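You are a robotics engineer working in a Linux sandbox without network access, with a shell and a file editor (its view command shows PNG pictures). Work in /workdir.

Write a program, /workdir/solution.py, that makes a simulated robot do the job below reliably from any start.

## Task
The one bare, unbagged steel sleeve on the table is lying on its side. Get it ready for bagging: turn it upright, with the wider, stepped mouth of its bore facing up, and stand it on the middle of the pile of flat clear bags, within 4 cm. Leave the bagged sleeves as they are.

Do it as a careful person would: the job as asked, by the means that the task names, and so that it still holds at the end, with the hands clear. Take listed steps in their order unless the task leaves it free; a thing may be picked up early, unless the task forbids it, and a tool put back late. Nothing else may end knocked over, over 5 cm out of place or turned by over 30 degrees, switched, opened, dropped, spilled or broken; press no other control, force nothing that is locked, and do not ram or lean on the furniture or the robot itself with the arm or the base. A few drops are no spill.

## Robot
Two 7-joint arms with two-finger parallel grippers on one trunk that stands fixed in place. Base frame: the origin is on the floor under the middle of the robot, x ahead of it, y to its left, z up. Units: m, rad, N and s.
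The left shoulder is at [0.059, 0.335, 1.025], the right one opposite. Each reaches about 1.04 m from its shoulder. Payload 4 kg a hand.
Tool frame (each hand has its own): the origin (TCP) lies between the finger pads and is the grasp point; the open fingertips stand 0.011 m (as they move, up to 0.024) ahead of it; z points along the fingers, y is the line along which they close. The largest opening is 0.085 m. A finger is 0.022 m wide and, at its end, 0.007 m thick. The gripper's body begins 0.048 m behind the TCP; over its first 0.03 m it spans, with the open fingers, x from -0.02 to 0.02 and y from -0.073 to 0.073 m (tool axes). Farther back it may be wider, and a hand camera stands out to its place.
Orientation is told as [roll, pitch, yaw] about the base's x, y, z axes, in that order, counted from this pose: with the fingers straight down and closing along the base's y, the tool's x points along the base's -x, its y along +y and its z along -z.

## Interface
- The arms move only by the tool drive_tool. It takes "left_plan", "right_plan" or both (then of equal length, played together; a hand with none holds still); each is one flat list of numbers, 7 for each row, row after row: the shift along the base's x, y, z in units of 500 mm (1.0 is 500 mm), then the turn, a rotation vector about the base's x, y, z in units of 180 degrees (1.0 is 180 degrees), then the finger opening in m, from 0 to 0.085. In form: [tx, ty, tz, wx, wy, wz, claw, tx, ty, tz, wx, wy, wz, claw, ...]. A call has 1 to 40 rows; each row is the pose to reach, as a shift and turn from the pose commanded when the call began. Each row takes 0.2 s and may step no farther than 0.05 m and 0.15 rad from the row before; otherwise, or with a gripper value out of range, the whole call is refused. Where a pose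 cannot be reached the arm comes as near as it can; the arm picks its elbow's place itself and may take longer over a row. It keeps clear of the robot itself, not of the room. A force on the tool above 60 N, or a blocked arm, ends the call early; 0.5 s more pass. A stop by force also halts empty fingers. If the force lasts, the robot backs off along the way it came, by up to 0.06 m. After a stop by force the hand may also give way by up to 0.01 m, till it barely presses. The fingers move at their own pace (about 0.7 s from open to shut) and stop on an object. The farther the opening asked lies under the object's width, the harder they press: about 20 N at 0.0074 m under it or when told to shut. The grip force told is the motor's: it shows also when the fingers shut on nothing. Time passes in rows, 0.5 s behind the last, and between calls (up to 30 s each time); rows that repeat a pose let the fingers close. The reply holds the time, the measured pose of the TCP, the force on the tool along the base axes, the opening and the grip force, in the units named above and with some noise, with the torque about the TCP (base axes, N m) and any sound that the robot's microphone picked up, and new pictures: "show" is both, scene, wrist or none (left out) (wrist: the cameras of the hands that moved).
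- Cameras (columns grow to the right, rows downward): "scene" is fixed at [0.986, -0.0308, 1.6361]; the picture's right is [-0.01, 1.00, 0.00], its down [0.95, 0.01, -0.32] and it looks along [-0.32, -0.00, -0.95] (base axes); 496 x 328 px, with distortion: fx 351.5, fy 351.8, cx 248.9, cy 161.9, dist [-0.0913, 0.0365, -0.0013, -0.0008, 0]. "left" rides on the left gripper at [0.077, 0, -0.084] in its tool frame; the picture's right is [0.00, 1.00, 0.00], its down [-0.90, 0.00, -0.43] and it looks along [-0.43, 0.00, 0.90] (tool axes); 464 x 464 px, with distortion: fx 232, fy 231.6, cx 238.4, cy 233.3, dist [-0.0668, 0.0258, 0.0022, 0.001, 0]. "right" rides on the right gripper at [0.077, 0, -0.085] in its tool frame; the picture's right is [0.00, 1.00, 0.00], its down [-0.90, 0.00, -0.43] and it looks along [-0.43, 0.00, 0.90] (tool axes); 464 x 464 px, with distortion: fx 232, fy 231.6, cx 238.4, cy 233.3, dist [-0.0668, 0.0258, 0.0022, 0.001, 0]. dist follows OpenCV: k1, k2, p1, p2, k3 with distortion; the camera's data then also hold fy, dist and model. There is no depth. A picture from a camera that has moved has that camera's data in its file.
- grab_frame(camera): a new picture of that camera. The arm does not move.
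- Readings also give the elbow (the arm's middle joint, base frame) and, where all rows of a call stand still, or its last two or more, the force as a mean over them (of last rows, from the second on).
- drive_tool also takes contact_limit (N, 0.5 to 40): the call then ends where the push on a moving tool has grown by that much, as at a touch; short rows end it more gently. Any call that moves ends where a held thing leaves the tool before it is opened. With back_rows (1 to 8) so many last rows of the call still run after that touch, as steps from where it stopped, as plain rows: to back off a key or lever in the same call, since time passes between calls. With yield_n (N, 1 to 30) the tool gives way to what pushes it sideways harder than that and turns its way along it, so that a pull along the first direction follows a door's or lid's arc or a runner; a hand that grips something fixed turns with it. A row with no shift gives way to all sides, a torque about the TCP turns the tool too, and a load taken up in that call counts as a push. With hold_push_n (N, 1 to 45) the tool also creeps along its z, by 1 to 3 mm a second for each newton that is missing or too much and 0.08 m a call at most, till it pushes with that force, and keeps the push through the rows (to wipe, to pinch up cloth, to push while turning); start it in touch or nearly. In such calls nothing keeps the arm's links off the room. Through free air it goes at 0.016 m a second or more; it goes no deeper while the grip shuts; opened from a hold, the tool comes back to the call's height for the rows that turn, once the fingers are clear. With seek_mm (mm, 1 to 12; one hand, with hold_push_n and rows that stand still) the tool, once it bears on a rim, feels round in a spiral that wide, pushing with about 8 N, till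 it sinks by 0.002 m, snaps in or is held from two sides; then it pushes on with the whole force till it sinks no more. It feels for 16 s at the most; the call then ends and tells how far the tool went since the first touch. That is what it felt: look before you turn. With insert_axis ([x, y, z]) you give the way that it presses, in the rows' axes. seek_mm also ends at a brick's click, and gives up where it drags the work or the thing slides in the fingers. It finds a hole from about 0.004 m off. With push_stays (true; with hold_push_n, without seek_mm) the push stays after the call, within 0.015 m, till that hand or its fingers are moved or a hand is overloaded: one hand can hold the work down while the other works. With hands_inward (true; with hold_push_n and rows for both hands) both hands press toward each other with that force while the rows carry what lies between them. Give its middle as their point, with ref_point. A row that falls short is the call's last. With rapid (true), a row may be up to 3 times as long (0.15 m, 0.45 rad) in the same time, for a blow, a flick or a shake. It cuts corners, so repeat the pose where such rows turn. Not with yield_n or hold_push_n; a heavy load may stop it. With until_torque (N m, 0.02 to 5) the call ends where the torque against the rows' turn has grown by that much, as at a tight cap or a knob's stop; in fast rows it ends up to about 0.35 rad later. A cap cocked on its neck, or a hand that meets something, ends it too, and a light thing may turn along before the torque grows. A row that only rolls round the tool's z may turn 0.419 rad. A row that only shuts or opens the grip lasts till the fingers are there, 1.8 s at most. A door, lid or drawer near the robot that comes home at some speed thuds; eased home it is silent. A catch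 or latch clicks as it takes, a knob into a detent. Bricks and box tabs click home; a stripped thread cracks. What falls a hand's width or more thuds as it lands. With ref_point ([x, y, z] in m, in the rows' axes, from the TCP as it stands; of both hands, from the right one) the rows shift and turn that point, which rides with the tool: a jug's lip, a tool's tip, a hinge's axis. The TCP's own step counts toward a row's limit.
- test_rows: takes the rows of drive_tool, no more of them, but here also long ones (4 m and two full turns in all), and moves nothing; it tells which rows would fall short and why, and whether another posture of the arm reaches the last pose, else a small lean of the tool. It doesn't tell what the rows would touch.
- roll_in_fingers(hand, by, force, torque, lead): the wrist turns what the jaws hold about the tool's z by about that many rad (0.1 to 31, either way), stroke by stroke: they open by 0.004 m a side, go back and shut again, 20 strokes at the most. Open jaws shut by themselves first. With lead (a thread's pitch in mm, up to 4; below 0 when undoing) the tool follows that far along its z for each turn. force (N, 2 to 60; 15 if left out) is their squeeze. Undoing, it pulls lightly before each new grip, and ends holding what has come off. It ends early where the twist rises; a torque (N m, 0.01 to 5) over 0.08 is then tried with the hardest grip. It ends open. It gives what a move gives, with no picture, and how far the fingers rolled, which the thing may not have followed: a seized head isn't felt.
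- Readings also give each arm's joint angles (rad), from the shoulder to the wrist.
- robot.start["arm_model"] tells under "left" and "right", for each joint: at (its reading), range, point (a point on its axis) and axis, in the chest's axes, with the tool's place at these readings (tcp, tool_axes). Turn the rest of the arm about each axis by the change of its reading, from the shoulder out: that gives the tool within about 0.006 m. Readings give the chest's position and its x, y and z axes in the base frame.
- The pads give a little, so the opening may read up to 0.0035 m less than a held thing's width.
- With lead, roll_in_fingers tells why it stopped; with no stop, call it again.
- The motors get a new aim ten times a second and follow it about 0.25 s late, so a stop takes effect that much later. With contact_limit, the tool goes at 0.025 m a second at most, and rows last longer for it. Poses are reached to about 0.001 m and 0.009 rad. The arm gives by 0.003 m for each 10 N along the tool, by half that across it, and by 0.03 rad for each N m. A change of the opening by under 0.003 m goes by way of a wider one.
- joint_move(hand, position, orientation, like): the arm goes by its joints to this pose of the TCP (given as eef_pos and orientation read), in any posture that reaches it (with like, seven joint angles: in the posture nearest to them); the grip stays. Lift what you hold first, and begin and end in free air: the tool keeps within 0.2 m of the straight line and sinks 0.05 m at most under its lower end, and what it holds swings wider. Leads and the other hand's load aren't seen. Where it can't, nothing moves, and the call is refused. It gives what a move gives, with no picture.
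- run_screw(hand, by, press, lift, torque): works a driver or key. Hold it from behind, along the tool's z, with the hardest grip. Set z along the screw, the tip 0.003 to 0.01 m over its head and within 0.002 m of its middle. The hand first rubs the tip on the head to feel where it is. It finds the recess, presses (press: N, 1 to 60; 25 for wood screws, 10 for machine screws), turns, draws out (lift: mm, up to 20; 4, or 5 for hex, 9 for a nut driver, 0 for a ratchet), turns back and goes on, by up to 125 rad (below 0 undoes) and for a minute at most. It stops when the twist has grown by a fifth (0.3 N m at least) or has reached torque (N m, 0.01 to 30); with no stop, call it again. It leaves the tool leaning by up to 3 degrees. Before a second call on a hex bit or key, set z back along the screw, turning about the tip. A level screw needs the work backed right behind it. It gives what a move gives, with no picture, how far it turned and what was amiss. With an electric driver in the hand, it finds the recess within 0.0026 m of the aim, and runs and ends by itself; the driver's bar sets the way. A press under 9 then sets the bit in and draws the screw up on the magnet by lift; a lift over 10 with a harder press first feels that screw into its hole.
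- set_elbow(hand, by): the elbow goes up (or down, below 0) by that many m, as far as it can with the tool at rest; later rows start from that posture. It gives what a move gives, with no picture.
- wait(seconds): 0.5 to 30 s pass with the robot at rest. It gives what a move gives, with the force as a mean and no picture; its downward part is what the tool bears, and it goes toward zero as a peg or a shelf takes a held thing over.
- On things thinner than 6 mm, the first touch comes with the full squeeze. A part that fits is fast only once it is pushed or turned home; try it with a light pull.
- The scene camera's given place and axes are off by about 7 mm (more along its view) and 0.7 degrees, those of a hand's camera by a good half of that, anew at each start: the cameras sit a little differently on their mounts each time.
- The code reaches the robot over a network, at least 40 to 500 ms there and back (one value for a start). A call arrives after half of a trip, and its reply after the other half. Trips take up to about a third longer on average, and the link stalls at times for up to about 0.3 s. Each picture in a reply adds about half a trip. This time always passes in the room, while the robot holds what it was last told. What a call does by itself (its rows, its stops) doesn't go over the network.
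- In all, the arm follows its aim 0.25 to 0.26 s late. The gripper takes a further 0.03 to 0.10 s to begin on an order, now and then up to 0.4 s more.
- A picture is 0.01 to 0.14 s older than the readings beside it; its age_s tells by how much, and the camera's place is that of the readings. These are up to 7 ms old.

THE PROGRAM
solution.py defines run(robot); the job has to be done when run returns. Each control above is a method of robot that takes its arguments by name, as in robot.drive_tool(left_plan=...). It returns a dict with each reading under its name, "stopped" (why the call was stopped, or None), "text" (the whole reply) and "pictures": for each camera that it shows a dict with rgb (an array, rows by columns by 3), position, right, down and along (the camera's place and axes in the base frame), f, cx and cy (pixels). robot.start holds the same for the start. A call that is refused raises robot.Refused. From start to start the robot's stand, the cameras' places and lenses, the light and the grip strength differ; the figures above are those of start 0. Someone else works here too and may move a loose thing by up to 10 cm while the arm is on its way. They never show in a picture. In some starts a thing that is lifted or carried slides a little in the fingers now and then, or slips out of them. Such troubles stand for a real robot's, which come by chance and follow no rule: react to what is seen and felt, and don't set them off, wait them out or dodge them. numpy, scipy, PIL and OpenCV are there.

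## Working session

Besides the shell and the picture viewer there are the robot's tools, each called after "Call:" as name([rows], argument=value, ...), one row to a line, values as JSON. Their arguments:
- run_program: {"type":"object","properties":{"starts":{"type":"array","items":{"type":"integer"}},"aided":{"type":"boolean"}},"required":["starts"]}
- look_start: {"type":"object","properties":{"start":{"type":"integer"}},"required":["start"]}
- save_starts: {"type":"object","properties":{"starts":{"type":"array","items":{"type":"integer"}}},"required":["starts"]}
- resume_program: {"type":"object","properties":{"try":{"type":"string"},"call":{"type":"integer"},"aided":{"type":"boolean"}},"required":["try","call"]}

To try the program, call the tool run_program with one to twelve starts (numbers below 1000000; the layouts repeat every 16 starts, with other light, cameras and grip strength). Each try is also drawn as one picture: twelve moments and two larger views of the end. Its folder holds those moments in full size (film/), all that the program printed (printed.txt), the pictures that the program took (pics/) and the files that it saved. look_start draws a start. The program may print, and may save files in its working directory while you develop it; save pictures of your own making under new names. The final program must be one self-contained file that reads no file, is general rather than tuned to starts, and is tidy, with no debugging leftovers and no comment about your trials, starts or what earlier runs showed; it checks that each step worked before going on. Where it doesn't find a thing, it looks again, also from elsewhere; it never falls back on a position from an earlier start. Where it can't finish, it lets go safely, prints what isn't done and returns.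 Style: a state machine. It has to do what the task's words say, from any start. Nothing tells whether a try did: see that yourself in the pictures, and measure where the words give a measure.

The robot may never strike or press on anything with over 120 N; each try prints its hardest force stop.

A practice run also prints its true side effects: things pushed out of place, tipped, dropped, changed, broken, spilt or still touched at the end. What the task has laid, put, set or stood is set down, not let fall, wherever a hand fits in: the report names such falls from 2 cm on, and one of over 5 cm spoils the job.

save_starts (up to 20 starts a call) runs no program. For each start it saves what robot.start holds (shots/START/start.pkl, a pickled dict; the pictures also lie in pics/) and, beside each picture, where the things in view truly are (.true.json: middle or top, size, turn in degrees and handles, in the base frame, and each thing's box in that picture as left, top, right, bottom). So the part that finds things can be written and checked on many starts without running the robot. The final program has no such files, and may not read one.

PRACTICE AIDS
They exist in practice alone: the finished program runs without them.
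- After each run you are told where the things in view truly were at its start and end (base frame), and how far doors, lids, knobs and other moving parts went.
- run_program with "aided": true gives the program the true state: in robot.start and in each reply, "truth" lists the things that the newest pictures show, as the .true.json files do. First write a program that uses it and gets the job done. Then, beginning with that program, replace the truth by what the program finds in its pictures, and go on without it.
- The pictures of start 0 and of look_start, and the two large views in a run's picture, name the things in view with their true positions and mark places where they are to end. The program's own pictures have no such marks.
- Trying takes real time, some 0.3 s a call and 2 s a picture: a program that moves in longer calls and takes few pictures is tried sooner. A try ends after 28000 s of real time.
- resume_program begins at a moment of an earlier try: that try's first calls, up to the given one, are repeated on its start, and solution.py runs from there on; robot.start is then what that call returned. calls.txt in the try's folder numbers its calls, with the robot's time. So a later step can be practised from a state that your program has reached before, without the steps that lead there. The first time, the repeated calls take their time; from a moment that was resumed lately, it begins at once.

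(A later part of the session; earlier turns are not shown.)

```bash
cd /workdir; python3 -c "
import json,pickle,numpy as np
for s in range(16):
    d=pickle.load(open(f'shots/{s}/start.pkl','rb'))
    P=d['pictures']
    seen=set()
    print('---',s,P['scene']['position'],P['scene']['f'],d['left_eef_pos'],d['right_eef_pos'],d['chest position'], P['left']['f'])
    for c in ['scene','left','right']:
        for t in json.load(open(f'shots/{s}/pics/000_{c}.true.json'))['things']:
            key=(t['name'],str(t.get('centre',t.get('top'))))
            if key in seen: continue
            seen.add(key)
            if 'key' in t['name']: continue
            if t['name']=='flat clear bag':
                continue
            if t['name'].startswith('bagged') and t['tilt']>60: continue
            print('  ',[v for k,v in t.items() if k not in ('box',)])
"
```

```text
--- 0 [ 0.986  -0.0308  1.6361] 351.5 [0.5104, 0.1866, 0.96] [0.5009, -0.21, 1.0074] [0.0, -0.0, 1.0246] 232.0
   ['bare steel sleeve', [0.868, 0.009, 0.802], [0.068, 0.068, 0.035], -103.0, 90, [0.765, 0.839]]
   ['pile of clear bags', [0.872, 0.038, 0.768], [0.25, 0.17], -96.0]
   ['bagged steel sleeve', [0.891, 0.118, 0.785], [0.07, 0.07, 0.036], -90.0, 3, [0.765, 0.805]]
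--- 1 [0.9322 0.0463 1.6602] 329.9 [0.498, 0.218, 0.9856] [0.5066, -0.1965, 1.0301] [-0.0002, -0.0001, 1.0248] 232.0
   ['bare steel sleeve', [0.868, 0.059, 0.802], [0.068, 0.068, 0.035], -103.0, 90, [0.765, 0.839]]
   ['pile of clear bags', [0.872, 0.088, 0.768], [0.25, 0.17], -96.0]
   ['piece counter', [0.775, -0.445, 0.779], [0.074, 0.094, 0.028], -90.0, 0, [0.765, 0.793]]
   ['bagged steel sleeve', [0.891, 0.168, 0.785], [0.07, 0.07, 0.036], -90.0, 3, [0.765, 0.805]]
--- 2 [ 0.9894 -0.1291  1.6039] 380.3 [0.5135, 0.178, 0.968] [0.4899, -0.2354, 0.9964] [0.0001, 0.0, 1.0247] 232.0
   ['bare steel sleeve', [0.818, 0.009, 0.802], [0.068, 0.068, 0.035], -103.0, 90, [0.765, 0.839]]
   ['pile of clear bags', [0.822, 0.038, 0.768], [0.25, 0.17], -96.0]
   ['bagged steel sleeve', [0.841, 0.118, 0.785], [0.07, 0.07, 0.036], -90.0, 3, [0.765, 0.805]]
   ['piece counter', [0.725, -0.495, 0.779], [0.074, 0.094, 0.028], -90.0, 0, [0.765, 0.793]]
--- 3 [1.0939 0.2659 1.942 ] 406.0 [0.5031, 0.2059, 1.0197] [0.5068, -0.196, 1.029] [-0.0, 0.0, 1.0248] 232.0
   ['bare steel sleeve', [0.868, 0.009, 0.802], [0.068, 0.068, 0.035], -103.0, 90, [0.765, 0.839]]
   ['pile of clear bags', [0.872, 0.038, 0.768], [0.25, 0.17], -96.0]
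--- 4 [0.8126 0.1183 1.6862] 313.5 [0.5505, 0.3007, 0.9826] [0.5224, -0.1501, 1.0122] [0.0001, 0.0, 1.0248] 232.0
   ['bare steel sleeve', [0.868, 0.059, 0.802], [0.068, 0.068, 0.035], -103.0, 90, [0.765, 0.839]]
   ['pile of clear bags', [0.872, 0.088, 0.768], [0.25, 0.17], -96.0]
   ['bagged steel sleeve', [0.891, 0.168, 0.785], [0.07, 0.07, 0.036], -90.0, 3, [0.765, 0.805]]
--- 5 [0.7532 0.0992 1.705 ] 361.1 [0.4739, 0.266, 1.0462] [0.5004, -0.2125, 0.9709] [-0.0001, -0.0, 1.0247] 232.0
   ['bare steel sleeve', [0.818, 0.009, 0.802], [0.068, 0.068, 0.035], -103.0, 90, [0.765, 0.839]]
   ['pile of clear bags', [0.822, 0.038, 0.768], [0.25, 0.17], -96.0]
   ['piece counter', [0.725, -0.495, 0.779], [0.074, 0.094, 0.028], -90.0, 0, [0.765, 0.793]]
--- 6 [1.0124 0.0189 1.6667] 336.3 [0.4984, 0.2165, 1.027] [0.4865, -0.2422, 1.0559] [0.0002, -0.0, 1.0247] 232.0
   ['bare steel sleeve', [0.868, 0.009, 0.802], [0.068, 0.068, 0.035], -103.0, 90, [0.765, 0.839]]
   ['pile of clear bags', [0.872, 0.038, 0.768], [0.25, 0.17], -96.0]
--- 7 [ 0.8502 -0.0521  1.6946] 324.0 [0.4851, 0.2444, 1.046] [0.5097, -0.1887, 0.9934] [-0.0, 0.0001, 1.0249] 232.0
   ['bare steel sleeve', [0.868, 0.059, 0.802], [0.068, 0.068, 0.035], -103.0, 90, [0.765, 0.839]]
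   ['pile of clear bags', [0.872, 0.088, 0.768], [0.25, 0.17], -96.0]
   ['piece counter', [0.775, -0.445, 0.779], [0.074, 0.094, 0.028], -90.0, 0, [0.765, 0.793]]
--- 8 [0.892  0.0365 1.6816] 357.6 [0.4785, 0.2573, 1.0526] [0.5034, -0.2046, 0.9622] [0.0002, -0.0001, 1.0249] 232.0
   ['bare steel sleeve', [0.818, 0.009, 0.802], [0.068, 0.068, 0.035], -103.0, 90, [0.765, 0.839]]
   ['pile of clear bags', [0.822, 0.038, 0.768], [0.25, 0.17], -96.0]
   ['piece counter', [0.725, -0.495, 0.779], [0.074, 0.094, 0.028], -90.0, 0, [0.765, 0.793]]
--- 9 [ 0.7684 -0.079   1.6944] 406.0 [0.5102, 0.1873, 1.0051] [0.4357, -0.147, 1.057] [0.0, -0.0002, 1.0249] 232.0
   ['bare steel sleeve', [0.868, 0.009, 0.802], [0.068, 0.068, 0.035], -103.0, 90, [0.765, 0.839]]
   ['pile of clear bags', [0.872, 0.038, 0.768], [0.25, 0.17], -96.0]
   ['bagged steel sleeve', [0.891, 0.118, 0.785], [0.07, 0.07, 0.036], -90.0, 3, [0.765, 0.805]]
--- 10 [0.8299 0.2915 1.6793] 406.0 [0.4672, 0.278, 1.045] [0.5067, -0.1961, 0.9661] [-0.0001, 0.0, 1.0248] 232.0
   ['bare steel sleeve', [0.868, 0.059, 0.802], [0.068, 0.068, 0.035], -103.0, 90, [0.765, 0.839]]
   ['pile of clear bags', [0.872, 0.088, 0.768], [0.25, 0.17], -96.0]
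   ['piece counter', [0.775, -0.445, 0.779], [0.074, 0.094, 0.028], -90.0, 0, [0.765, 0.793]]
--- 11 [0.7949 0.1975 1.6745] 402.9 [0.5612, 0.2802, 0.9491] [0.5055, -0.1999, 1.0294] [0.0001, -0.0001, 1.0247] 232.0
   ['bare steel sleeve', [0.818, 0.009, 0.802], [0.068, 0.068, 0.035], -103.0, 90, [0.765, 0.839]]
   ['pile of clear bags', [0.822, 0.038, 0.768], [0.25, 0.17], -96.0]
   ['bagged steel sleeve', [0.841, 0.118, 0.785], [0.07, 0.07, 0.036], -90.0, 3, [0.765, 0.805]]
   ['blue packing crate', [0.932, 0.448, 0.822], [0.3, 0.4, 0.114], -70.0, 0, [0.765, 0.879]]
   ['piece counter', [0.725, -0.495, 0.779], [0.074, 0.094, 0.028], -90.0, 0, [0.765, 0.793]]
--- 12 [0.8493 0.5572 1.9772] 406.0 [0.5135, 0.3284, 0.9937] [0.4459, -0.1121, 1.0534] [-0.0001, -0.0, 1.0249] 232.0
   ['bare steel sleeve', [0.868, 0.059, 0.802], [0.068, 0.068, 0.035], -103.0, 90, [0.765, 0.839]]
   ['pile of clear bags', [0.872, 0.088, 0.768], [0.25, 0.17], -96.0]
--- 13 [ 0.8385 -0.1715  1.6612] 354.5 [0.5748, 0.2499, 0.9653] [0.4294, -0.1644, 1.0565] [-0.0001, -0.0002, 1.025] 232.0
   ['bare steel sleeve', [0.818, 0.009, 0.802], [0.068, 0.068, 0.035], -103.0, 90, [0.765, 0.839]]
   ['pile of clear bags', [0.822, 0.038, 0.768], [0.25, 0.17], -96.0]
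   ['bagged steel sleeve', [0.841, 0.118, 0.785], [0.07, 0.07, 0.036], -90.0, 3, [0.765, 0.805]]
--- 14 [0.9269 0.2205 1.6607] 347.3 [0.4897, 0.2359, 1.05] [0.4972, -0.2195, 1.0459] [0.0001, 0.0, 1.0248] 232.0
   ['bare steel sleeve', [0.868, 0.059, 0.802], [0.068, 0.068, 0.035], -103.0, 90, [0.765, 0.839]]
   ['pile of clear bags', [0.872, 0.088, 0.768], [0.25, 0.17], -96.0]
   ['piece counter', [0.775, -0.445, 0.779], [0.074, 0.094, 0.028], -90.0, 0, [0.765, 0.793]]
--- 15 [ 1.0049 -0.019   1.5878] 380.7 [0.5056, 0.1987, 0.9928] [0.5128, -0.18, 1.0014] [0.0, -0.0002, 1.0249] 232.0
   ['bare steel sleeve', [0.818, 0.009, 0.802], [0.068, 0.068, 0.035], -103.0, 90, [0.765, 0.839]]
   ['pile of clear bags', [0.822, 0.038, 0.768], [0.25, 0.17], -96.0]
   ['bagged steel sleeve', [0.841, 0.118, 0.785], [0.07, 0.07, 0.036], -90.0, 3, [0.765, 0.805]]
   ['piece counter', [0.725, -0.495, 0.779], [0.074, 0.094, 0.028], -90.0, 0, [0.765, 0.793]]
```

```bash
cd /workdir; cat > w/base.py <<'EOF'
import numpy as np, cv2, pickle
from scipy.spatial.transform import Rotation as Rot
R0=np.diag([-1.,1,-1])
def pose_of(r,h):
    return np.array(r[h+'_eef_pos'],float), Rot.from_euler('xyz',r[h+'_orientation']).as_matrix()@R0
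def tool(az,tilt,roll=0):
    return Rot.from_euler('z',az,degrees=True).as_matrix()@Rot.from_euler('y',-tilt,degrees=True).as_matrix()@R0@Rot.from_euler('z',roll,degrees=True).as_matrix()
class B:
    def __init__(s,robot):
        s.r=robot; s.last=robot.start; s.log=[]
    def go(s,h,p,R,g,show='none',step=0.04,ang=0.13,**kw):
        p0,Ra=pose_of(s.last,h)
        dp=np.array(p)-p0; w=Rot.from_matrix(R@Ra.T).as_rotvec()
        n=max(1,int(np.ceil(max(np.linalg.norm(dp)/step,np.linalg.norm(w)/ang))))
        rows=[]
        for i in list(range(1,n+1))+[n]*(2 if n<38 else 0):
            rows+=list(dp*i/n/0.5)+list(w*i/n/np.pi)+[g]
        if show!='none': kw['show']=show
        s.last=s.r.drive_tool(**{h+'_plan':[float(x) for x in rows]},**kw)
        p1,R1=pose_of(s.last,h)
        print(h,'go err',np.round(p1-p,4),round(Rot.from_matrix(R@R1.T).magnitude(),3),s.last['stopped'],s.last[h+'_joint angles'],s.last[h+'_ft_force'],s.last[h+'_moment'],s.last[h+'_opening'],s.last[h+'_finger_force'],s.last['time_s'])
        if show!='none': s.log.append(s.last)
        return s.last
    def save(s):
        pickle.dump(s.log,open('log.pkl','wb'))
EOF
cat w/base.py > solution.py; cat >> solution.py <<'EOF'
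def run(robot):
    b=B(robot)
    t=[x for x in robot.start['truth'] if x['name']=='bare steel sleeve'][0] if isinstance(robot.start['truth'],list) else print(robot.start['truth'])
    c=np.array(t['centre']); az=t['yaw']+90
    R=tool(az,15); r=b.go('left',c+[-0.12,0.03,0.15],R,0.085,'both')
    print(r['text']); print(r.keys())
    R=tool(az,35); b.go('left',c-0.12*R[:,2],R,0.085,'both')
    R=tool(az,38); b.go('left',c-0.07*R[:,2],R,0.085,'both')
    R=tool(az,38); b.go('left',c-0.0*R[:,2],R,0.085,'both',step=0.01,contact_limit=10)
    r=b.go('left',c,R,0.0,'both'); print(r['text'])
    r=b.go('left',c+[0,0,0.02],R,0.0,'both',step=0.005);print(r['text'])
    R=tool(az,38,90)
    r=b.go('left',c+[-0.1,0,0.1],tool(az,38),0.0,'both',step=0.02)
    r=b.go('left',c+[-0.1,0,0.1],tool(az,38,-90),0.0,'both',step=0.02);print(r['text'])
    r=b.go('left',c+[-0.1,0,0.1],tool(az,52,-179),0.0,'both',step=0.02);print(r['text'])
    print([x for x in r['truth'] if x['name']=='bare steel sleeve'])
    b.save()
EOF
```

```text
(no output)
```

Call:
run_program(starts=[0], aided=true)

```text
start 0: the program ran to its end; ended at 28 s after 9 calls; force stops 0; side effects: sleeve is still touched; picture: runs/002_start0/film.png
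truly, at the start (base frame, m): bare steel sleeve middle [0.868, 0.009, 0.802], turned -103.0 degrees; pile of clear bags top [0.872, 0.038, 0.768], turned -96.0 degrees; bagged steel sleeve middle [0.872, 0.326, 0.804], turned -160.0 degrees; bagged steel sleeve middle [0.884, 0.291, 0.804], turned -160.0 degrees; bagged steel sleeve middle [0.859, 0.36, 0.804], turned -128.0 degrees; bagged steel sleeve middle [0.891, 0.118, 0.785], turned -90.0 degrees; bagged steel sleeve middle [0.846, 0.394, 0.804], turned -160.0 degrees; counter's clear key middle [0.753, -0.478, 0.794], slid to -0.0 (shut 0.0, open 0.002); bagged steel sleeve middle [0.834, 0.429, 0.804], turned 20.0 degrees; flat clear bag middle [0.873, 0.039, 0.766]; flat clear bag middle [0.87, 0.017, 0.768]; flat clear bag middle [0.868, 0.006, 0.767]; bagged steel sleeve middle [0.821, 0.463, 0.804], turned 52.0 degrees; counter's plus key middle [0.753, -0.512, 0.794], slid to -0.0 (shut 0.0, open 0.002)
truly, at the end (base frame, m): bare steel sleeve middle [0.771, 0.008, 0.9], turned 79.0 degrees; pile of clear bags top [0.872, 0.038, 0.768], turned -96.0 degrees; flat clear bag middle [0.868, 0.006, 0.767]; flat clear bag middle [0.87, 0.016, 0.768]; flat clear bag middle [0.873, 0.039, 0.766]; bagged steel sleeve middle [0.891, 0.118, 0.785], turned -90.0 degrees; bagged steel sleeve middle [1.051, -0.003, 0.783], turned -6.0 degrees; bagged steel sleeve middle [0.884, 0.291, 0.804], turned -160.0 degrees; bagged steel sleeve middle [0.872, 0.326, 0.804], turned -160.0 degrees; bagged steel sleeve middle [1.092, -0.098, 0.783], turned 154.0 degrees; bagged steel sleeve middle [0.951, 0.316, 0.804], turned 20.0 degrees; bagged steel sleeve middle [1.122, -0.024, 0.783], turned 87.0 degrees; bagged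 steel sleeve middle [0.859, 0.36, 0.804], turned -128.0 degrees; bagged steel sleeve middle [1.125, 0.055, 0.783], turned 51.0 degrees; bagged steel sleeve middle [0.938, 0.351, 0.804], turned -160.0 degrees; bagged steel sleeve middle [1.132, 0.138, 0.783], turned -99.0 degrees
truly, parts that move: counter's clear key slides from 0 (shut) to 2 (open) mm: -0 at the start, -0 to -0 on the way, -0 at the end; counter's plus key slides from 0 (shut) to 2 (open) mm: -0 at the start, -0 to -0 on the way, -0 at the end
4128, 1.3813]
left joints allow a turn about the tool's z of: [0.524, -6.283]
chest position: [0.0001, -0.0, 1.0246]
chest axes: [[1.0, 0.0, -0.0001], [0.0, 1.0, 0.0], [0.0001, 0.0, 1.0]]
left go err [-0.0005  0.     -0.0004] 0.005 None [0.192, 0.951, -0.635, 1.216, 1.178, 0.675, 2.119] [-0.4, -0.1, -2.8] [0.02, 0.0, -0.02] 0.0678 20.2 18.9
left go err [-0.0001  0.0005  0.0009] 0.008 None [0.295, 0.894, -0.393, 1.223, 0.918, 0.553, 0.681] [0.1, -0.3, -4.6] [0.01, 0.01, 0.0] 0.0675 19.7 23.1
time_s: 23.1
left_eef_pos: [0.7679, 0.0095, 0.9029]
left_orientation: [-0.667, 0.0, 1.337]
left_ft_force: [0.1, -0.3, -4.6]
left_mean force: [0.06, 0.09, -3.84]
left_moment: [0.01, 0.01, 0.0]
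left_opening: 0.0675
left_finger_force: 19.7
left_joint angles: [0.295, 0.894, -0.393, 1.223, 0.918, 0.553, 0.681]
left_elbow: [0.3718, 0.2413, 1.2927]
right_eef_pos: [0.501, -0.21, 1.0074]
right_orientation: [0.0, 0.0, 0.0]
right_ft_force: [-0.9, 0.8, 0.0]
right_mean force: [-0.09, -0.29, -0.19]
right_moment: [0.02, 0.04, 0.01]
right_opening: 0.0852
right_finger_force: 0.1
right_joint angles: [-0.333, 0.569, -0.991, 1.478, 0.48, 1.353, 2.452]
right_elbow: [0.2659, -0.4122, 1.3828]
left joints allow a turn about the tool's z of: [2.443, -5.061]
chest position: [0.0001, -0.0, 1.0246]
chest axes: [[1.0, 0.0, -0.0001], [0.0, 1.0, 0.0], [0.0001, 0.0, 1.0]]
left go err [0.0002 0.0001 0.0004] 0.008 None [0.744, 0.855, 0.41, 1.497, 0.34, -0.038, -0.705] [-0.6, 0.1, -3.8] [0.04, 0.01, -0.02] 0.0675 19.6 27.3
time_s: 27.3
left_eef_pos: [0.7682, 0.0091, 0.9024]
left_orientation: [-0.023, 0.901, 2.881]
left_ft_force: [-0.6, 0.1, -3.8]
left_mean force: [-0.04, 0.44, -3.6]
left_moment: [0.04, 0.01, -0.02]
left_opening: 0.0675
left_finger_force: 19.6
left_joint angles: [0.744, 0.855, 0.41, 1.497, 0.34, -0.038, -0.705]
left_elbow: [0.3004, 0.1159, 1.2982]
right_eef_pos: [0.501, -0.21, 1.0074]
right_orientation: [0.0, 0.0, 0.0]
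right_ft_force: [0.1, 0.1, 0.2]
right_mean force: [0.01, 0.18, -0.31]
right_moment: [0.0, 0.0, -0.03]
right_opening: 0.0852
right_finger_force: 0.1
right_joint angles: [-0.333, 0.569, -0.991, 1.478, 0.48, 1.353, 2.452]
right_elbow: [0.2659, -0.4122, 1.3828]
left joints allow a turn about the tool's z of: [6.283, -4.363]
chest position: [0.0001, -0.0, 1.0246]
chest axes: [[1.0, 0.0, -0.0001], [0.0, 1.0, 0.0], [0.0001, 0.0, 1.0]]
[{'name': 'bare steel sleeve', 'centre': [0.771, 0.008, 0.9], 'size': [0.068, 0.068, 0.035], 'yaw': 78.0, 'tilt': 6, 'foot_top_z': [0.879, 0.921]}]
```

```bash
cd /workdir; ls -R runs/002_start0 | head -60; grep -E "go err|dict_keys" runs/002_start0/printed.txt; cat runs/002_start0/calls.txt | cut -c1-200
```

```text
runs/002_start0:
calls.txt
film
film.png
log.pkl
pics
printed.txt
solution.py

runs/002_start0/film:
00_0s.png
01_3s.png
02_5s.png
03_7s.png
04_11s.png
05_13s.png
06_13s.png
07_16s.png
08_19s.png
09_23s.png
10_27s.png
11_28s.png

runs/002_start0/pics:
000_left.json
000_left.png
000_right.json
000_right.png
000_scene.json
000_scene.png
001_left.json
001_left.png
001_scene.json
001_scene.png
002_left.json
002_left.png
002_scene.json
002_scene.png
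003_left.json
003_left.png
003_scene.json
003_scene.png
004_left.json
004_left.png
004_scene.json
004_scene.png
005_left.json
005_left.png
005_scene.json
005_scene.png
006_left.json
006_left.png
006_scene.json
006_scene.png
007_left.json
007_left.png
007_scene.json
007_scene.png
008_left.json
008_left.png
left go err [-0.0004  0.0002 -0.0005] 0.004 None [0.257, 1.068, -0.712, 0.569, 0.712, 1.375, 2.74] [-0.1, 0.7, 0.4] [0.0, 0.0, -0.02] 0.085 0.1 2.5
dict_keys(['stopped', 'text', 'time_s', 'left_eef_pos', 'left_orientation', 'left_ft_force', 'left_mean force', 'left_moment', 'left_opening', 'left_finger_force', 'left_joint angles', 'left_elbow', 'right_eef_pos', 'right_orientation', 'right_ft_force', 'right_mean force', 'right_moment', 'right_opening', 'right_finger_force', 'right_joint angles', 'right_elbow', "left joints allow a turn about the tool's z of", 'chest position', 'chest axes', 'truth', 'pictures'])
left go err [0.0003 0.0011 0.0013] 0.006 None [0.148, 1.044, -0.731, 1.016, 1.075, 0.798, 2.365] [-0.9, -0.5, -0.1] [-0.02, -0.02, -0.02] 0.085 0.1 4.8
left go err [-0.0006 -0.0021 -0.001 ] 0.003 None [0.187, 1.117, -0.648, 1.004, 1.159, 0.672, 2.267] [1.8, 0.3, 0.8] [0.0, -0.01, 0.0] 0.085 0.0 6.8
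left go err [ 0.0006  0.0018 -0.0007] 0.003 None [0.223, 1.293, -0.661, 0.761, 1.131, 0.679, 2.403] [0.8, 0.0, 0.1] [0.0, 0.01, -0.01] 0.085 0.0 11.2
left go err [ 0.0001 -0.0005  0.0006] 0.004 None [0.229, 1.295, -0.663, 0.752, 1.126, 0.688, 2.409] [-1.2, 0.6, -0.2] [0.02, -0.01, 0.01] 0.0678 20.0 13.5
left go err [ 0.0003 -0.0005 -0.0003] 0.01 None [0.22, 1.274, -0.691, 0.742, 1.1, 0.716, 2.454] [-0.1, -0.2, -2.8] [-0.03, -0.03, -0.03] 0.0678 20.0 15.9
left go err [-0.0005  0.     -0.0004] 0.005 None [0.192, 0.951, -0.635, 1.216, 1.178, 0.675, 2.119] [-0.4, -0.1, -2.8] [0.02, 0.0, -0.02] 0.0678 20.2 18.9
left go err [-0.0001  0.0005  0.0009] 0.008 None [0.295, 0.894, -0.393, 1.223, 0.918, 0.553, 0.681] [0.1, -0.3, -4.6] [0.01, 0.01, 0.0] 0.0675 19.7 23.1
left go err [0.0002 0.0001 0.0004] 0.008 None [0.744, 0.855, 0.41, 1.497, 0.34, -0.038, -0.705] [-0.6, 0.1, -3.8] [0.04, 0.01, -0.02] 0.0675 19.6 27.3
1 2.5 s drive_tool
2 4.8 s drive_tool
3 6.8 s drive_tool
4 11.2 s drive_tool
5 13.5 s drive_tool
6 15.9 s drive_tool
7 18.9 s drive_tool
8 23.1 s drive_tool
9 27.3 s drive_tool
```

View /workdir/runs/002_start0/film.png

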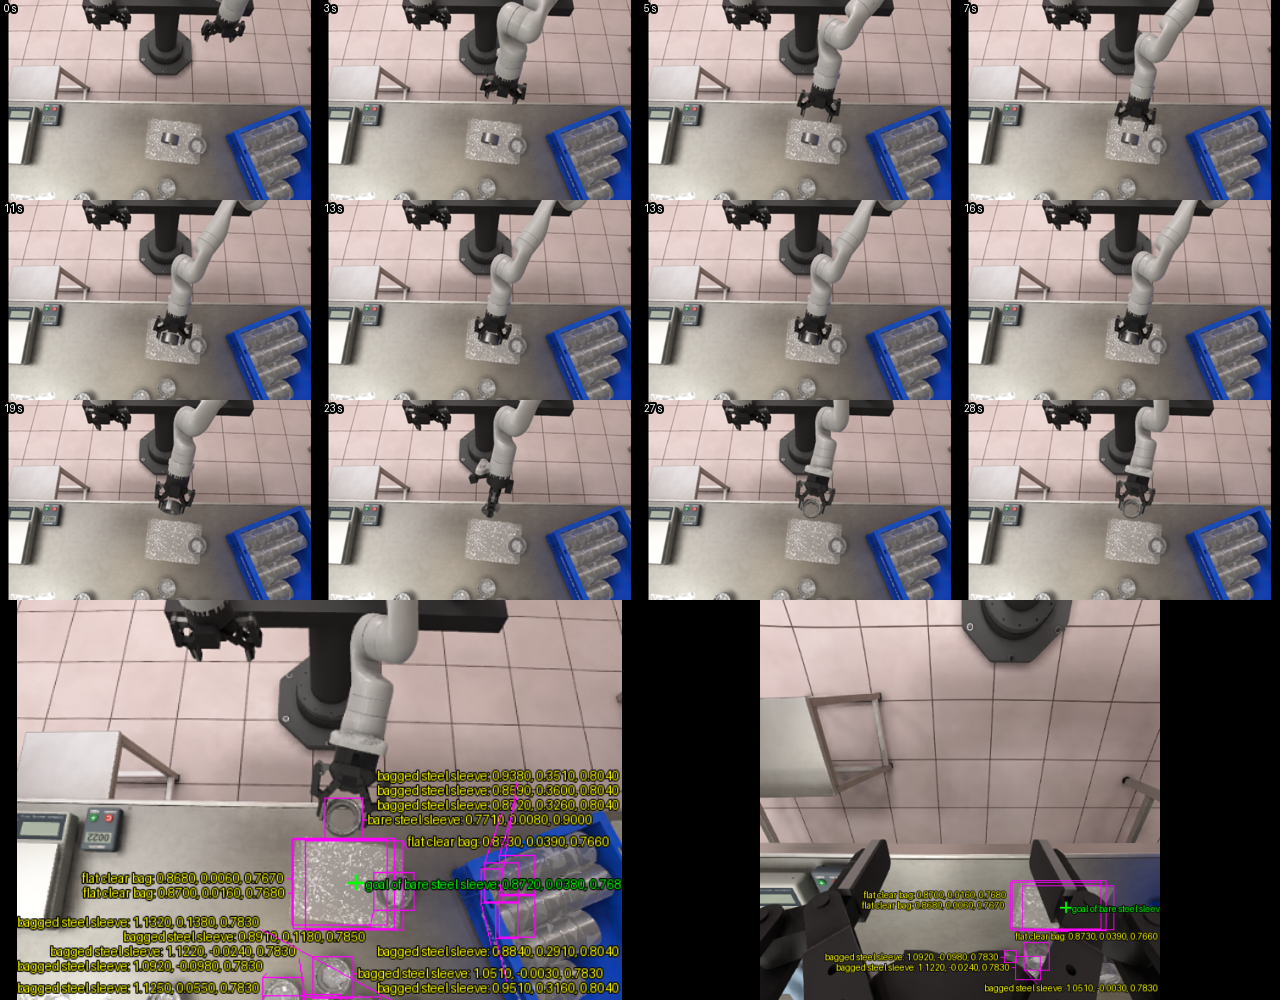

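```bash
cd /workdir; cat > w/mont.py <<'EOF'
import sys,cv2,numpy as np
def mont(ims,cols,out,scale=1):
    h=max(i.shape[0] for i in ims);w=max(i.shape[1] for i in ims)
    rows=(len(ims)+cols-1)//cols
    M=np.zeros((rows*h,cols*w,3),np.uint8)
    for k,i in enumerate(ims):
        if i.ndim==2: i=np.dstack([i]*3)
        M[k//cols*h:k//cols*h+i.shape[0],k%cols*w:k%cols*w+i.shape[1]]=i
    if scale!=1: M=cv2.resize(M,None,fx=scale,fy=scale,interpolation=cv2.INTER_CUBIC if scale>1 else cv2.INTER_AREA)
    cv2.imwrite(out,M)
if __name__=='__main__':
    mont([cv2.imread(f) for f in sys.argv[3:]],int(sys.argv[1]),'/workdir/w/m.png',float(sys.argv[2]))
EOF
python3 w/mont.py 3 1.3 runs/002_start0/pics/00{1,2,3,4,6,9}_left.png
```

```text
(no output)
```

View /workdir/w/m.png

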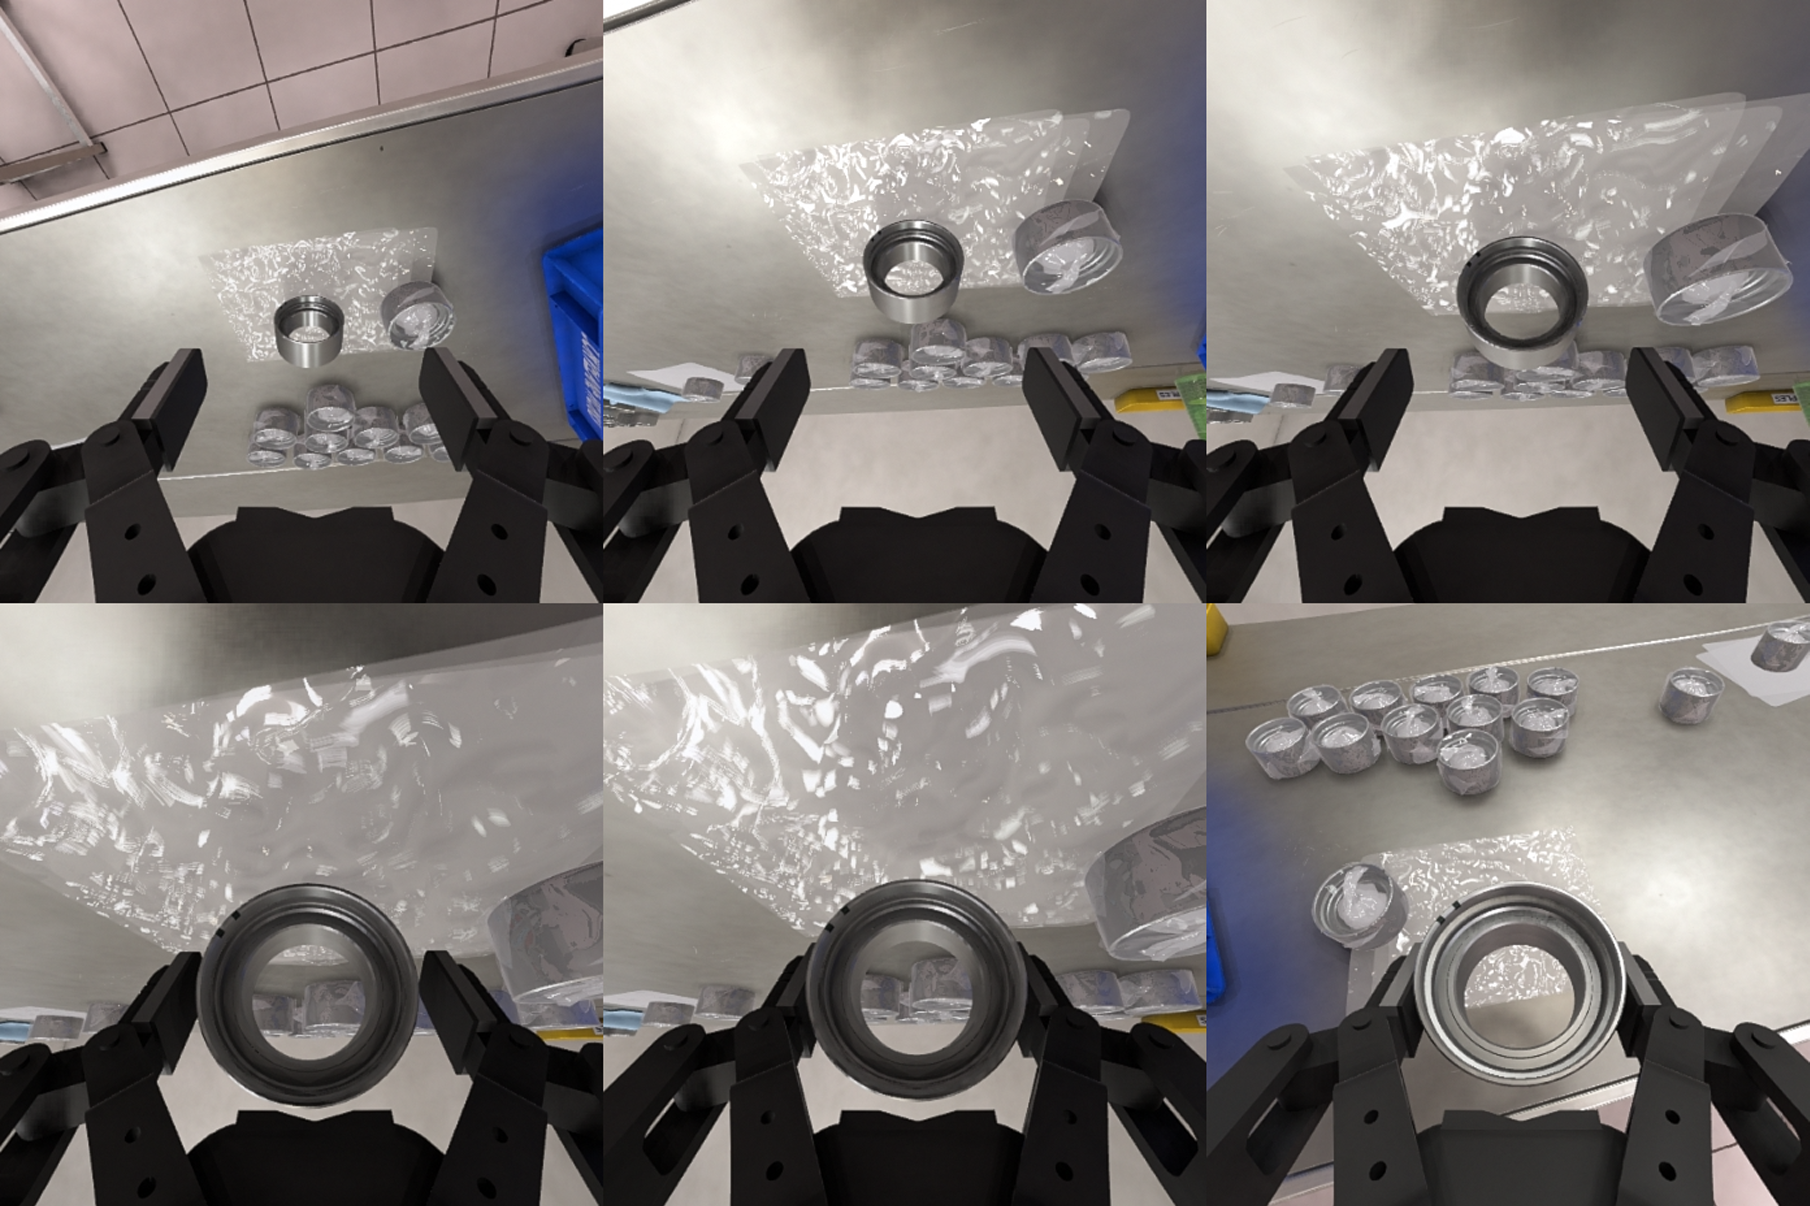

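```bash
cd /workdir; cat w/base.py > solution.py; cat >> solution.py <<'EOF'
def campose(pos,along,down):
    along=np.array(along,float);along/=np.linalg.norm(along); down=np.array(down,float); down-=along*(down@along); down/=np.linalg.norm(down)
    right=np.cross(down,along)
    Ct=np.array([[0,1,0],[-0.9026,0,-0.4305],[-0.4305,0,0.9026]]).T
    R=np.array([right,down,along]).T@Ct.T
    R=Rot.from_matrix(R).as_matrix()
    return np.array(pos)-R@[0.077,0,-0.084],R
def run(robot):
    b=B(robot)
    t=[x for x in robot.start['truth'] if x['name']=='bare steel sleeve'][0]
    c=np.array(t['centre']); az=t['yaw']+90
    r=robot.test_rows(left_plan=[0.2,0,0,0,0,0,0.085, 0.9,0,0,0,0,0,0.085]); print({k:v for k,v in r.items() if k!='truth'})
    r=robot.test_rows(left_plan=[0.02,0,0,0,0,0,0.085]); print({k:v for k,v in r.items() if k!='truth'})
    r=robot.test_rows(left_plan=[0.0,0,0,0,0,-0.4,0.085,0.0,0,0,0,0,-0.8,0.085]); print({k:v for k,v in r.items() if k!='truth'})
    b.go('left',[0.55,0.15,0.95],tool(0,0),0.085)
    p,R=campose([0.55,-0.13,1.05],[0,1,0],[0,0,-1])
    R1=tool(90,30,0)
    b.go('right',p+[0,-0.1,0],tool(30,30,90),0.085)
    b.go('right',p,R,0.085,'wrist')
    b.go('left',[0.55,0.15,0.95],tool(0,0,-90),0.085); b.log.append({**b.last,**robot.grab_frame(camera='right')})
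    b.go('left',[0.55,0.15,0.95],tool(0,0,-90),0.068); b.log.append({**b.last,**robot.grab_frame(camera='right')})
    b.go('left',[0.55,0.15,0.95],tool(0,0,-90),0.035); b.log.append({**b.last,**robot.grab_frame(camera='right')})
    b.go('right',p+[0,-0.15,0],R,0.085)
    R=tool(az,15); r=b.go('left',c+[-0.12,0.03,0.15],R,0.085)
    R=tool(az,38); b.go('left',c-0.07*R[:,2],R,0.085)
    R=tool(az,38); b.go('left',c-0.0*R[:,2],R,0.085,'wrist',step=0.01,contact_limit=10)
    r=b.go('left',c,R,0.04)
    r=b.go('left',c,R,0.0,'wrist')
    r=b.go('left',c+[0,0,0.05],R,0.0,'wrist',step=0.005)
    r=b.go('left',[0.76,-0.0,0.88],tool(-60,38),0.0,'wrist',step=0.02)
    for d,h in ((0.2,0.1),(0.17,0.04)):
        e=np.array([0.2,-1,0]);e=e/np.linalg.norm(e)
        pos=np.array([0.76,0,0.88])+d*e+[0,0,h]
        p,R=campose(pos,np.array([0.80,0,0.87])-pos,[0,0,-1])
        b.go('right',p,R,0.085,'wrist')
    r=b.go('left',[0.76,-0.0,0.88],tool(-78,52),0.0,step=0.02); b.log.append({**b.last,**robot.grab_frame(camera='right')})
    b.save()
EOF
```

```text
(no output)
```

Call:
run_program(starts=[2], aided=true)

```text
start 2: the program ran to its end; ended at 39 s after 24 calls; force stops 0; side effects: sleeve is still touched; picture: runs/003_start2/film.png
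truly, at the start (base frame, m): bare steel sleeve middle [0.818, 0.009, 0.802], turned -103.0 degrees; pile of clear bags top [0.822, 0.038, 0.768], turned -96.0 degrees; bagged steel sleeve middle [0.834, 0.291, 0.804], turned -160.0 degrees; bagged steel sleeve middle [0.822, 0.326, 0.804], turned -160.0 degrees; bagged steel sleeve middle [0.841, 0.118, 0.785], turned -90.0 degrees; counter's clear key middle [0.703, -0.478, 0.794], slid to -0.0 (shut 0.0, open 0.002); bagged steel sleeve middle [0.809, 0.36, 0.804], turned -128.0 degrees; bagged steel sleeve middle [0.796, 0.394, 0.804], turned -160.0 degrees; flat clear bag middle [0.823, 0.039, 0.766]; flat clear bag middle [0.82, 0.017, 0.768]; flat clear bag middle [0.818, 0.006, 0.767]; bagged steel sleeve middle [0.784, 0.429, 0.804], turned 20.0 degrees; counter's plus key middle [0.703, -0.512, 0.794], slid to -0.0 (shut 0.0, open 0.002); piece counter middle [0.725, -0.495, 0.779], turned -90.0 degrees; bagged steel sleeve middle [0.771, 0.463, 0.804], turned 52.0 degrees; bagged steel sleeve middle [0.758, 0.497, 0.804], turned -160.0 degrees
truly, at the end (base frame, m): bare steel sleeve middle [0.772, 0.002, 0.873], turned -141.0 degrees; pile of clear bags top [0.822, 0.038, 0.768], turned -96.0 degrees; flat clear bag middle [0.818, 0.005, 0.767]; flat clear bag middle [0.82, 0.016, 0.768]; flat clear bag middle [0.823, 0.039, 0.766]; bagged steel sleeve middle [0.841, 0.118, 0.785], turned -90.0 degrees; bagged steel sleeve middle [1.001, -0.003, 0.783], turned -6.0 degrees; bagged steel sleeve middle [1.042, -0.098, 0.783], turned 154.0 degrees; bagged steel sleeve middle [0.834, 0.291, 0.804], turned -160.0 degrees; bagged steel sleeve middle [1.072, -0.024, 0.783], turned 87.0 degrees; bagged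 steel sleeve middle [1.075, 0.055, 0.783], turned 51.0 degrees; bagged steel sleeve middle [0.822, 0.326, 0.804], turned -160.0 degrees; bagged steel sleeve middle [1.11, -0.135, 0.783], turned 110.0 degrees; bagged steel sleeve middle [0.901, 0.317, 0.804], turned 20.0 degrees; bagged steel sleeve middle [1.082, 0.138, 0.783], turned -99.0 degrees; bagged steel sleeve middle [1.06, -0.316, 0.783], turned -133.0 degrees
truly, parts that move: counter's clear key slides from 0 (shut) to 2 (open) mm: -0 at the start, -0 to -0 on the way, -0 at the end; counter's plus key slides from 0 (shut) to 2 (open) mm: -0 at the start, -0 to -0 on the way, -0 at the end
457] [0.6, 0.1, -0.6] [0.03, 0.01, 0.01] 0.0852 0.0 1.6
right go err [ 0.0007  0.0006 -0.0009] 0.004 None [-0.134, 0.312, -0.63, 1.798, 0.25, 0.576, 1.497] [0.5, 0.5, 0.6] [-0.03, 0.02, 0.02] 0.0854 0.1 4.4
right go err [-0.0009  0.0002  0.0007] 0.001 None [-0.604, 1.859, -1.45, 1.607, -0.543, 0.756, 2.311] [-0.2, 0.6, -0.1] [0.0, 0.01, 0.02] 0.0854 0.1 8.6
left go err [-0.0004 -0.0001  0.0002] 0.004 None [0.171, 0.604, -0.307, 1.365, 0.182, 1.203, 1.08] [0.2, -0.1, 0.2] [-0.02, 0.0, -0.01] 0.0852 0.1 12.3
left go err [-0.0005  0.      0.0007] 0.004 None [0.175, 0.6, -0.305, 1.368, 0.187, 1.199, 1.077] [-0.8, 0.1, -0.2] [0.0, 0.0, 0.01] 0.0685 0.1 13.6
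left go err [ 0.0006  0.     -0.0003] 0.003 None [0.175, 0.604, -0.305, 1.367, 0.187, 1.197, 1.077] [-0.1, 0.4, -0.5] [-0.03, -0.02, 0.02] 0.0352 0.0 14.9
right go err [-0.0007  0.0001  0.0017] 0.005 None [-0.874, 1.782, -1.361, 1.555, -0.471, 1.054, 2.136] [-0.4, 0.1, 0.2] [-0.01, -0.03, 0.0] 0.0854 0.0 17.0
left go err [0.     0.0006 0.0014] 0.01 None [0.229, 0.92, -0.627, 0.873, 0.614, 1.243, 2.637] [0.2, -0.2, -0.1] [-0.02, 0.02, 0.0] 0.0851 0.0 20.8
left go err [ 0.0016 -0.0007 -0.0014] 0.011 None [0.302, 0.956, -0.328, 1.243, 0.958, 0.452, 2.192] [0.3, 0.0, -0.6] [-0.04, 0.01, 0.02] 0.0851 0.0 22.6
left go err [-0.0021 -0.0004 -0.0002] 0.004 None [0.314, 1.119, -0.33, 1.063, 0.96, 0.464, 2.238] [-0.3, -0.2, -0.4] [-0.02, 0.0, -0.03] 0.0851 0.0 26.3
left go err [-0.0001  0.0004  0.0005] 0.01 None [0.311, 1.126, -0.344, 1.04, 0.951, 0.49, 2.264] [0.0, 0.4, 0.5] [0.0, 0.02, -0.02] 0.0676 25.0 27.6
left go err [ 0.0007 -0.0006  0.0003] 0.004 None [0.307, 1.129, -0.349, 1.038, 0.949, 0.489, 2.267] [-0.1, 1.1, 1.8] [0.01, -0.03, 0.0] 0.0676 24.7 28.7
left go err [-0.0001  0.0007 -0.0003] 0.002 None [0.283, 1.063, -0.407, 1.031, 0.913, 0.564, 2.334] [0.2, 0.1, -4.4] [0.0, 0.02, 0.01] 0.0676 25.2 31.8
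left go err [ 0.0121  0.0025 -0.0061] 0.168 None [-0.154, 1.442, -1.597, 1.101, 1.524, 0.99, 3.053] [0.3, -0.1, -3.2] [0.03, 0.05, -0.03] 0.0676 24.6 34.3
right go err [-0.0171 -0.0041  0.0078] 0.035 None [-0.148, 1.73, -1.194, 0.045, -0.321, 1.66, 1.749] [-0.1, -0.5, 0.1] [0.03, -0.01, -0.02] 0.0854 0.2 37.1
right go err [-0.0129 -0.033   0.0321] 0.123 None [-0.122, 1.784, -1.286, 0.037, -0.295, 1.634, 1.794] [0.4, -0.2, -0.2] [0.0, 0.02, -0.01] 0.0854 0.1 38.5
left go err [ 0.0118  0.0021 -0.0063] 0.527 None [-0.15, 1.496, -1.702, 1.098, 1.604, 1.052, 3.065] [0.2, 0.3, -3.7] [-0.02, 0.04, 0.0] 0.0676 24.5 39.3
```

```bash
cd /workdir; head -3 runs/003_start2/printed.txt; ls runs/003_start2/pics/*.png | xargs -n1 basename | tr '\n' ' '; cat > w/cam.py <<'EOF'
import numpy as np
def proj(p,X):
    d=np.asarray(X)-p['position']
    z=d@p['along'];x=d@p['right']/z;y=d@p['down']/z
    k1,k2,p1,p2,k3=p['dist'];r=x*x+y*y;g=1+k1*r+k2*r*r+k3*r**3
    return np.stack([p['cx']+p['f']*(x*g+2*p1*x*y+p2*(r+2*x*x)),p['cy']+p['fy']*(y*g+p1*(r+2*y*y)+2*p2*x*y)],-1)
EOF
cd w; python3 -c "
from base import *; from cam import *; from mont import mont
L=pickle.load(open('../runs/003_start2/log.pkl','rb'))
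ims=[]
for k,r in enumerate(L):
    if 'right' not in r['pictures']: continue
    p=r['pictures']['right']; im=cv2.resize((255*(p['rgb'][:,:,::-1]/255.)**0.6).astype(np.uint8),None,fx=2,fy=2,interpolation=cv2.INTER_CUBIC)
    t,R=pose_of(r,'left')
    if k<4:
      for a in np.arange(-0.1,0.101,0.02):
        for z in np.arange(-0.24,0.021,0.02):
            X=t+R@([a,0,z] if k==0 else [0,a,z]); u=proj(p,X)*2+0.5
            cv2.circle(im,(int(u[0]),int(u[1])),2,(0,0,255) if abs(a)<1e-6 or abs(z*10-round(z*10))<1e-6 else (0,255,0),-1)
    ims.append(im[130:780,170:780])
mont(ims[:4]+ims[-2:],3,'m.png')
"
```

```text
{'stopped': None, 'text': 'left hand would fall short: row 2 (row 2: joint 4 at its end (1 is at the shoulder); short by 0.228 m and 0.0 rad; no clear posture reaches the last pose from here)', 'left hand would fall short': 'row 2 (row 2: joint 4 at its end (1 is at the shoulder); short by 0.228 m and 0.0 rad; no clear posture reaches the last pose from here)', 'pictures': {}}
{'stopped': None, 'text': 'every row is in reach', 'every row is in reach': '', 'pictures': {}}
{'stopped': None, 'text': 'left hand would fall short: row 2 (row 2: joint 6, 7 at its end (1 is at the shoulder); short by 0.001 m and 1.257 rad; another posture of the arm reaches the last pose)', 'left hand would fall short': 'row 2 (row 2: joint 6, 7 at its end (1 is at the shoulder); short by 0.001 m and 1.257 rad; another posture of the arm reaches the last pose)', 'pictures': {}}
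000_left.png 000_right.png 000_scene.png 006_right.png 009_right.png 011_right.png 014_right.png 019_left.png 022_left.png 023_left.png 025_left.png 026_right.png 028_right.png 030_right.png 
```

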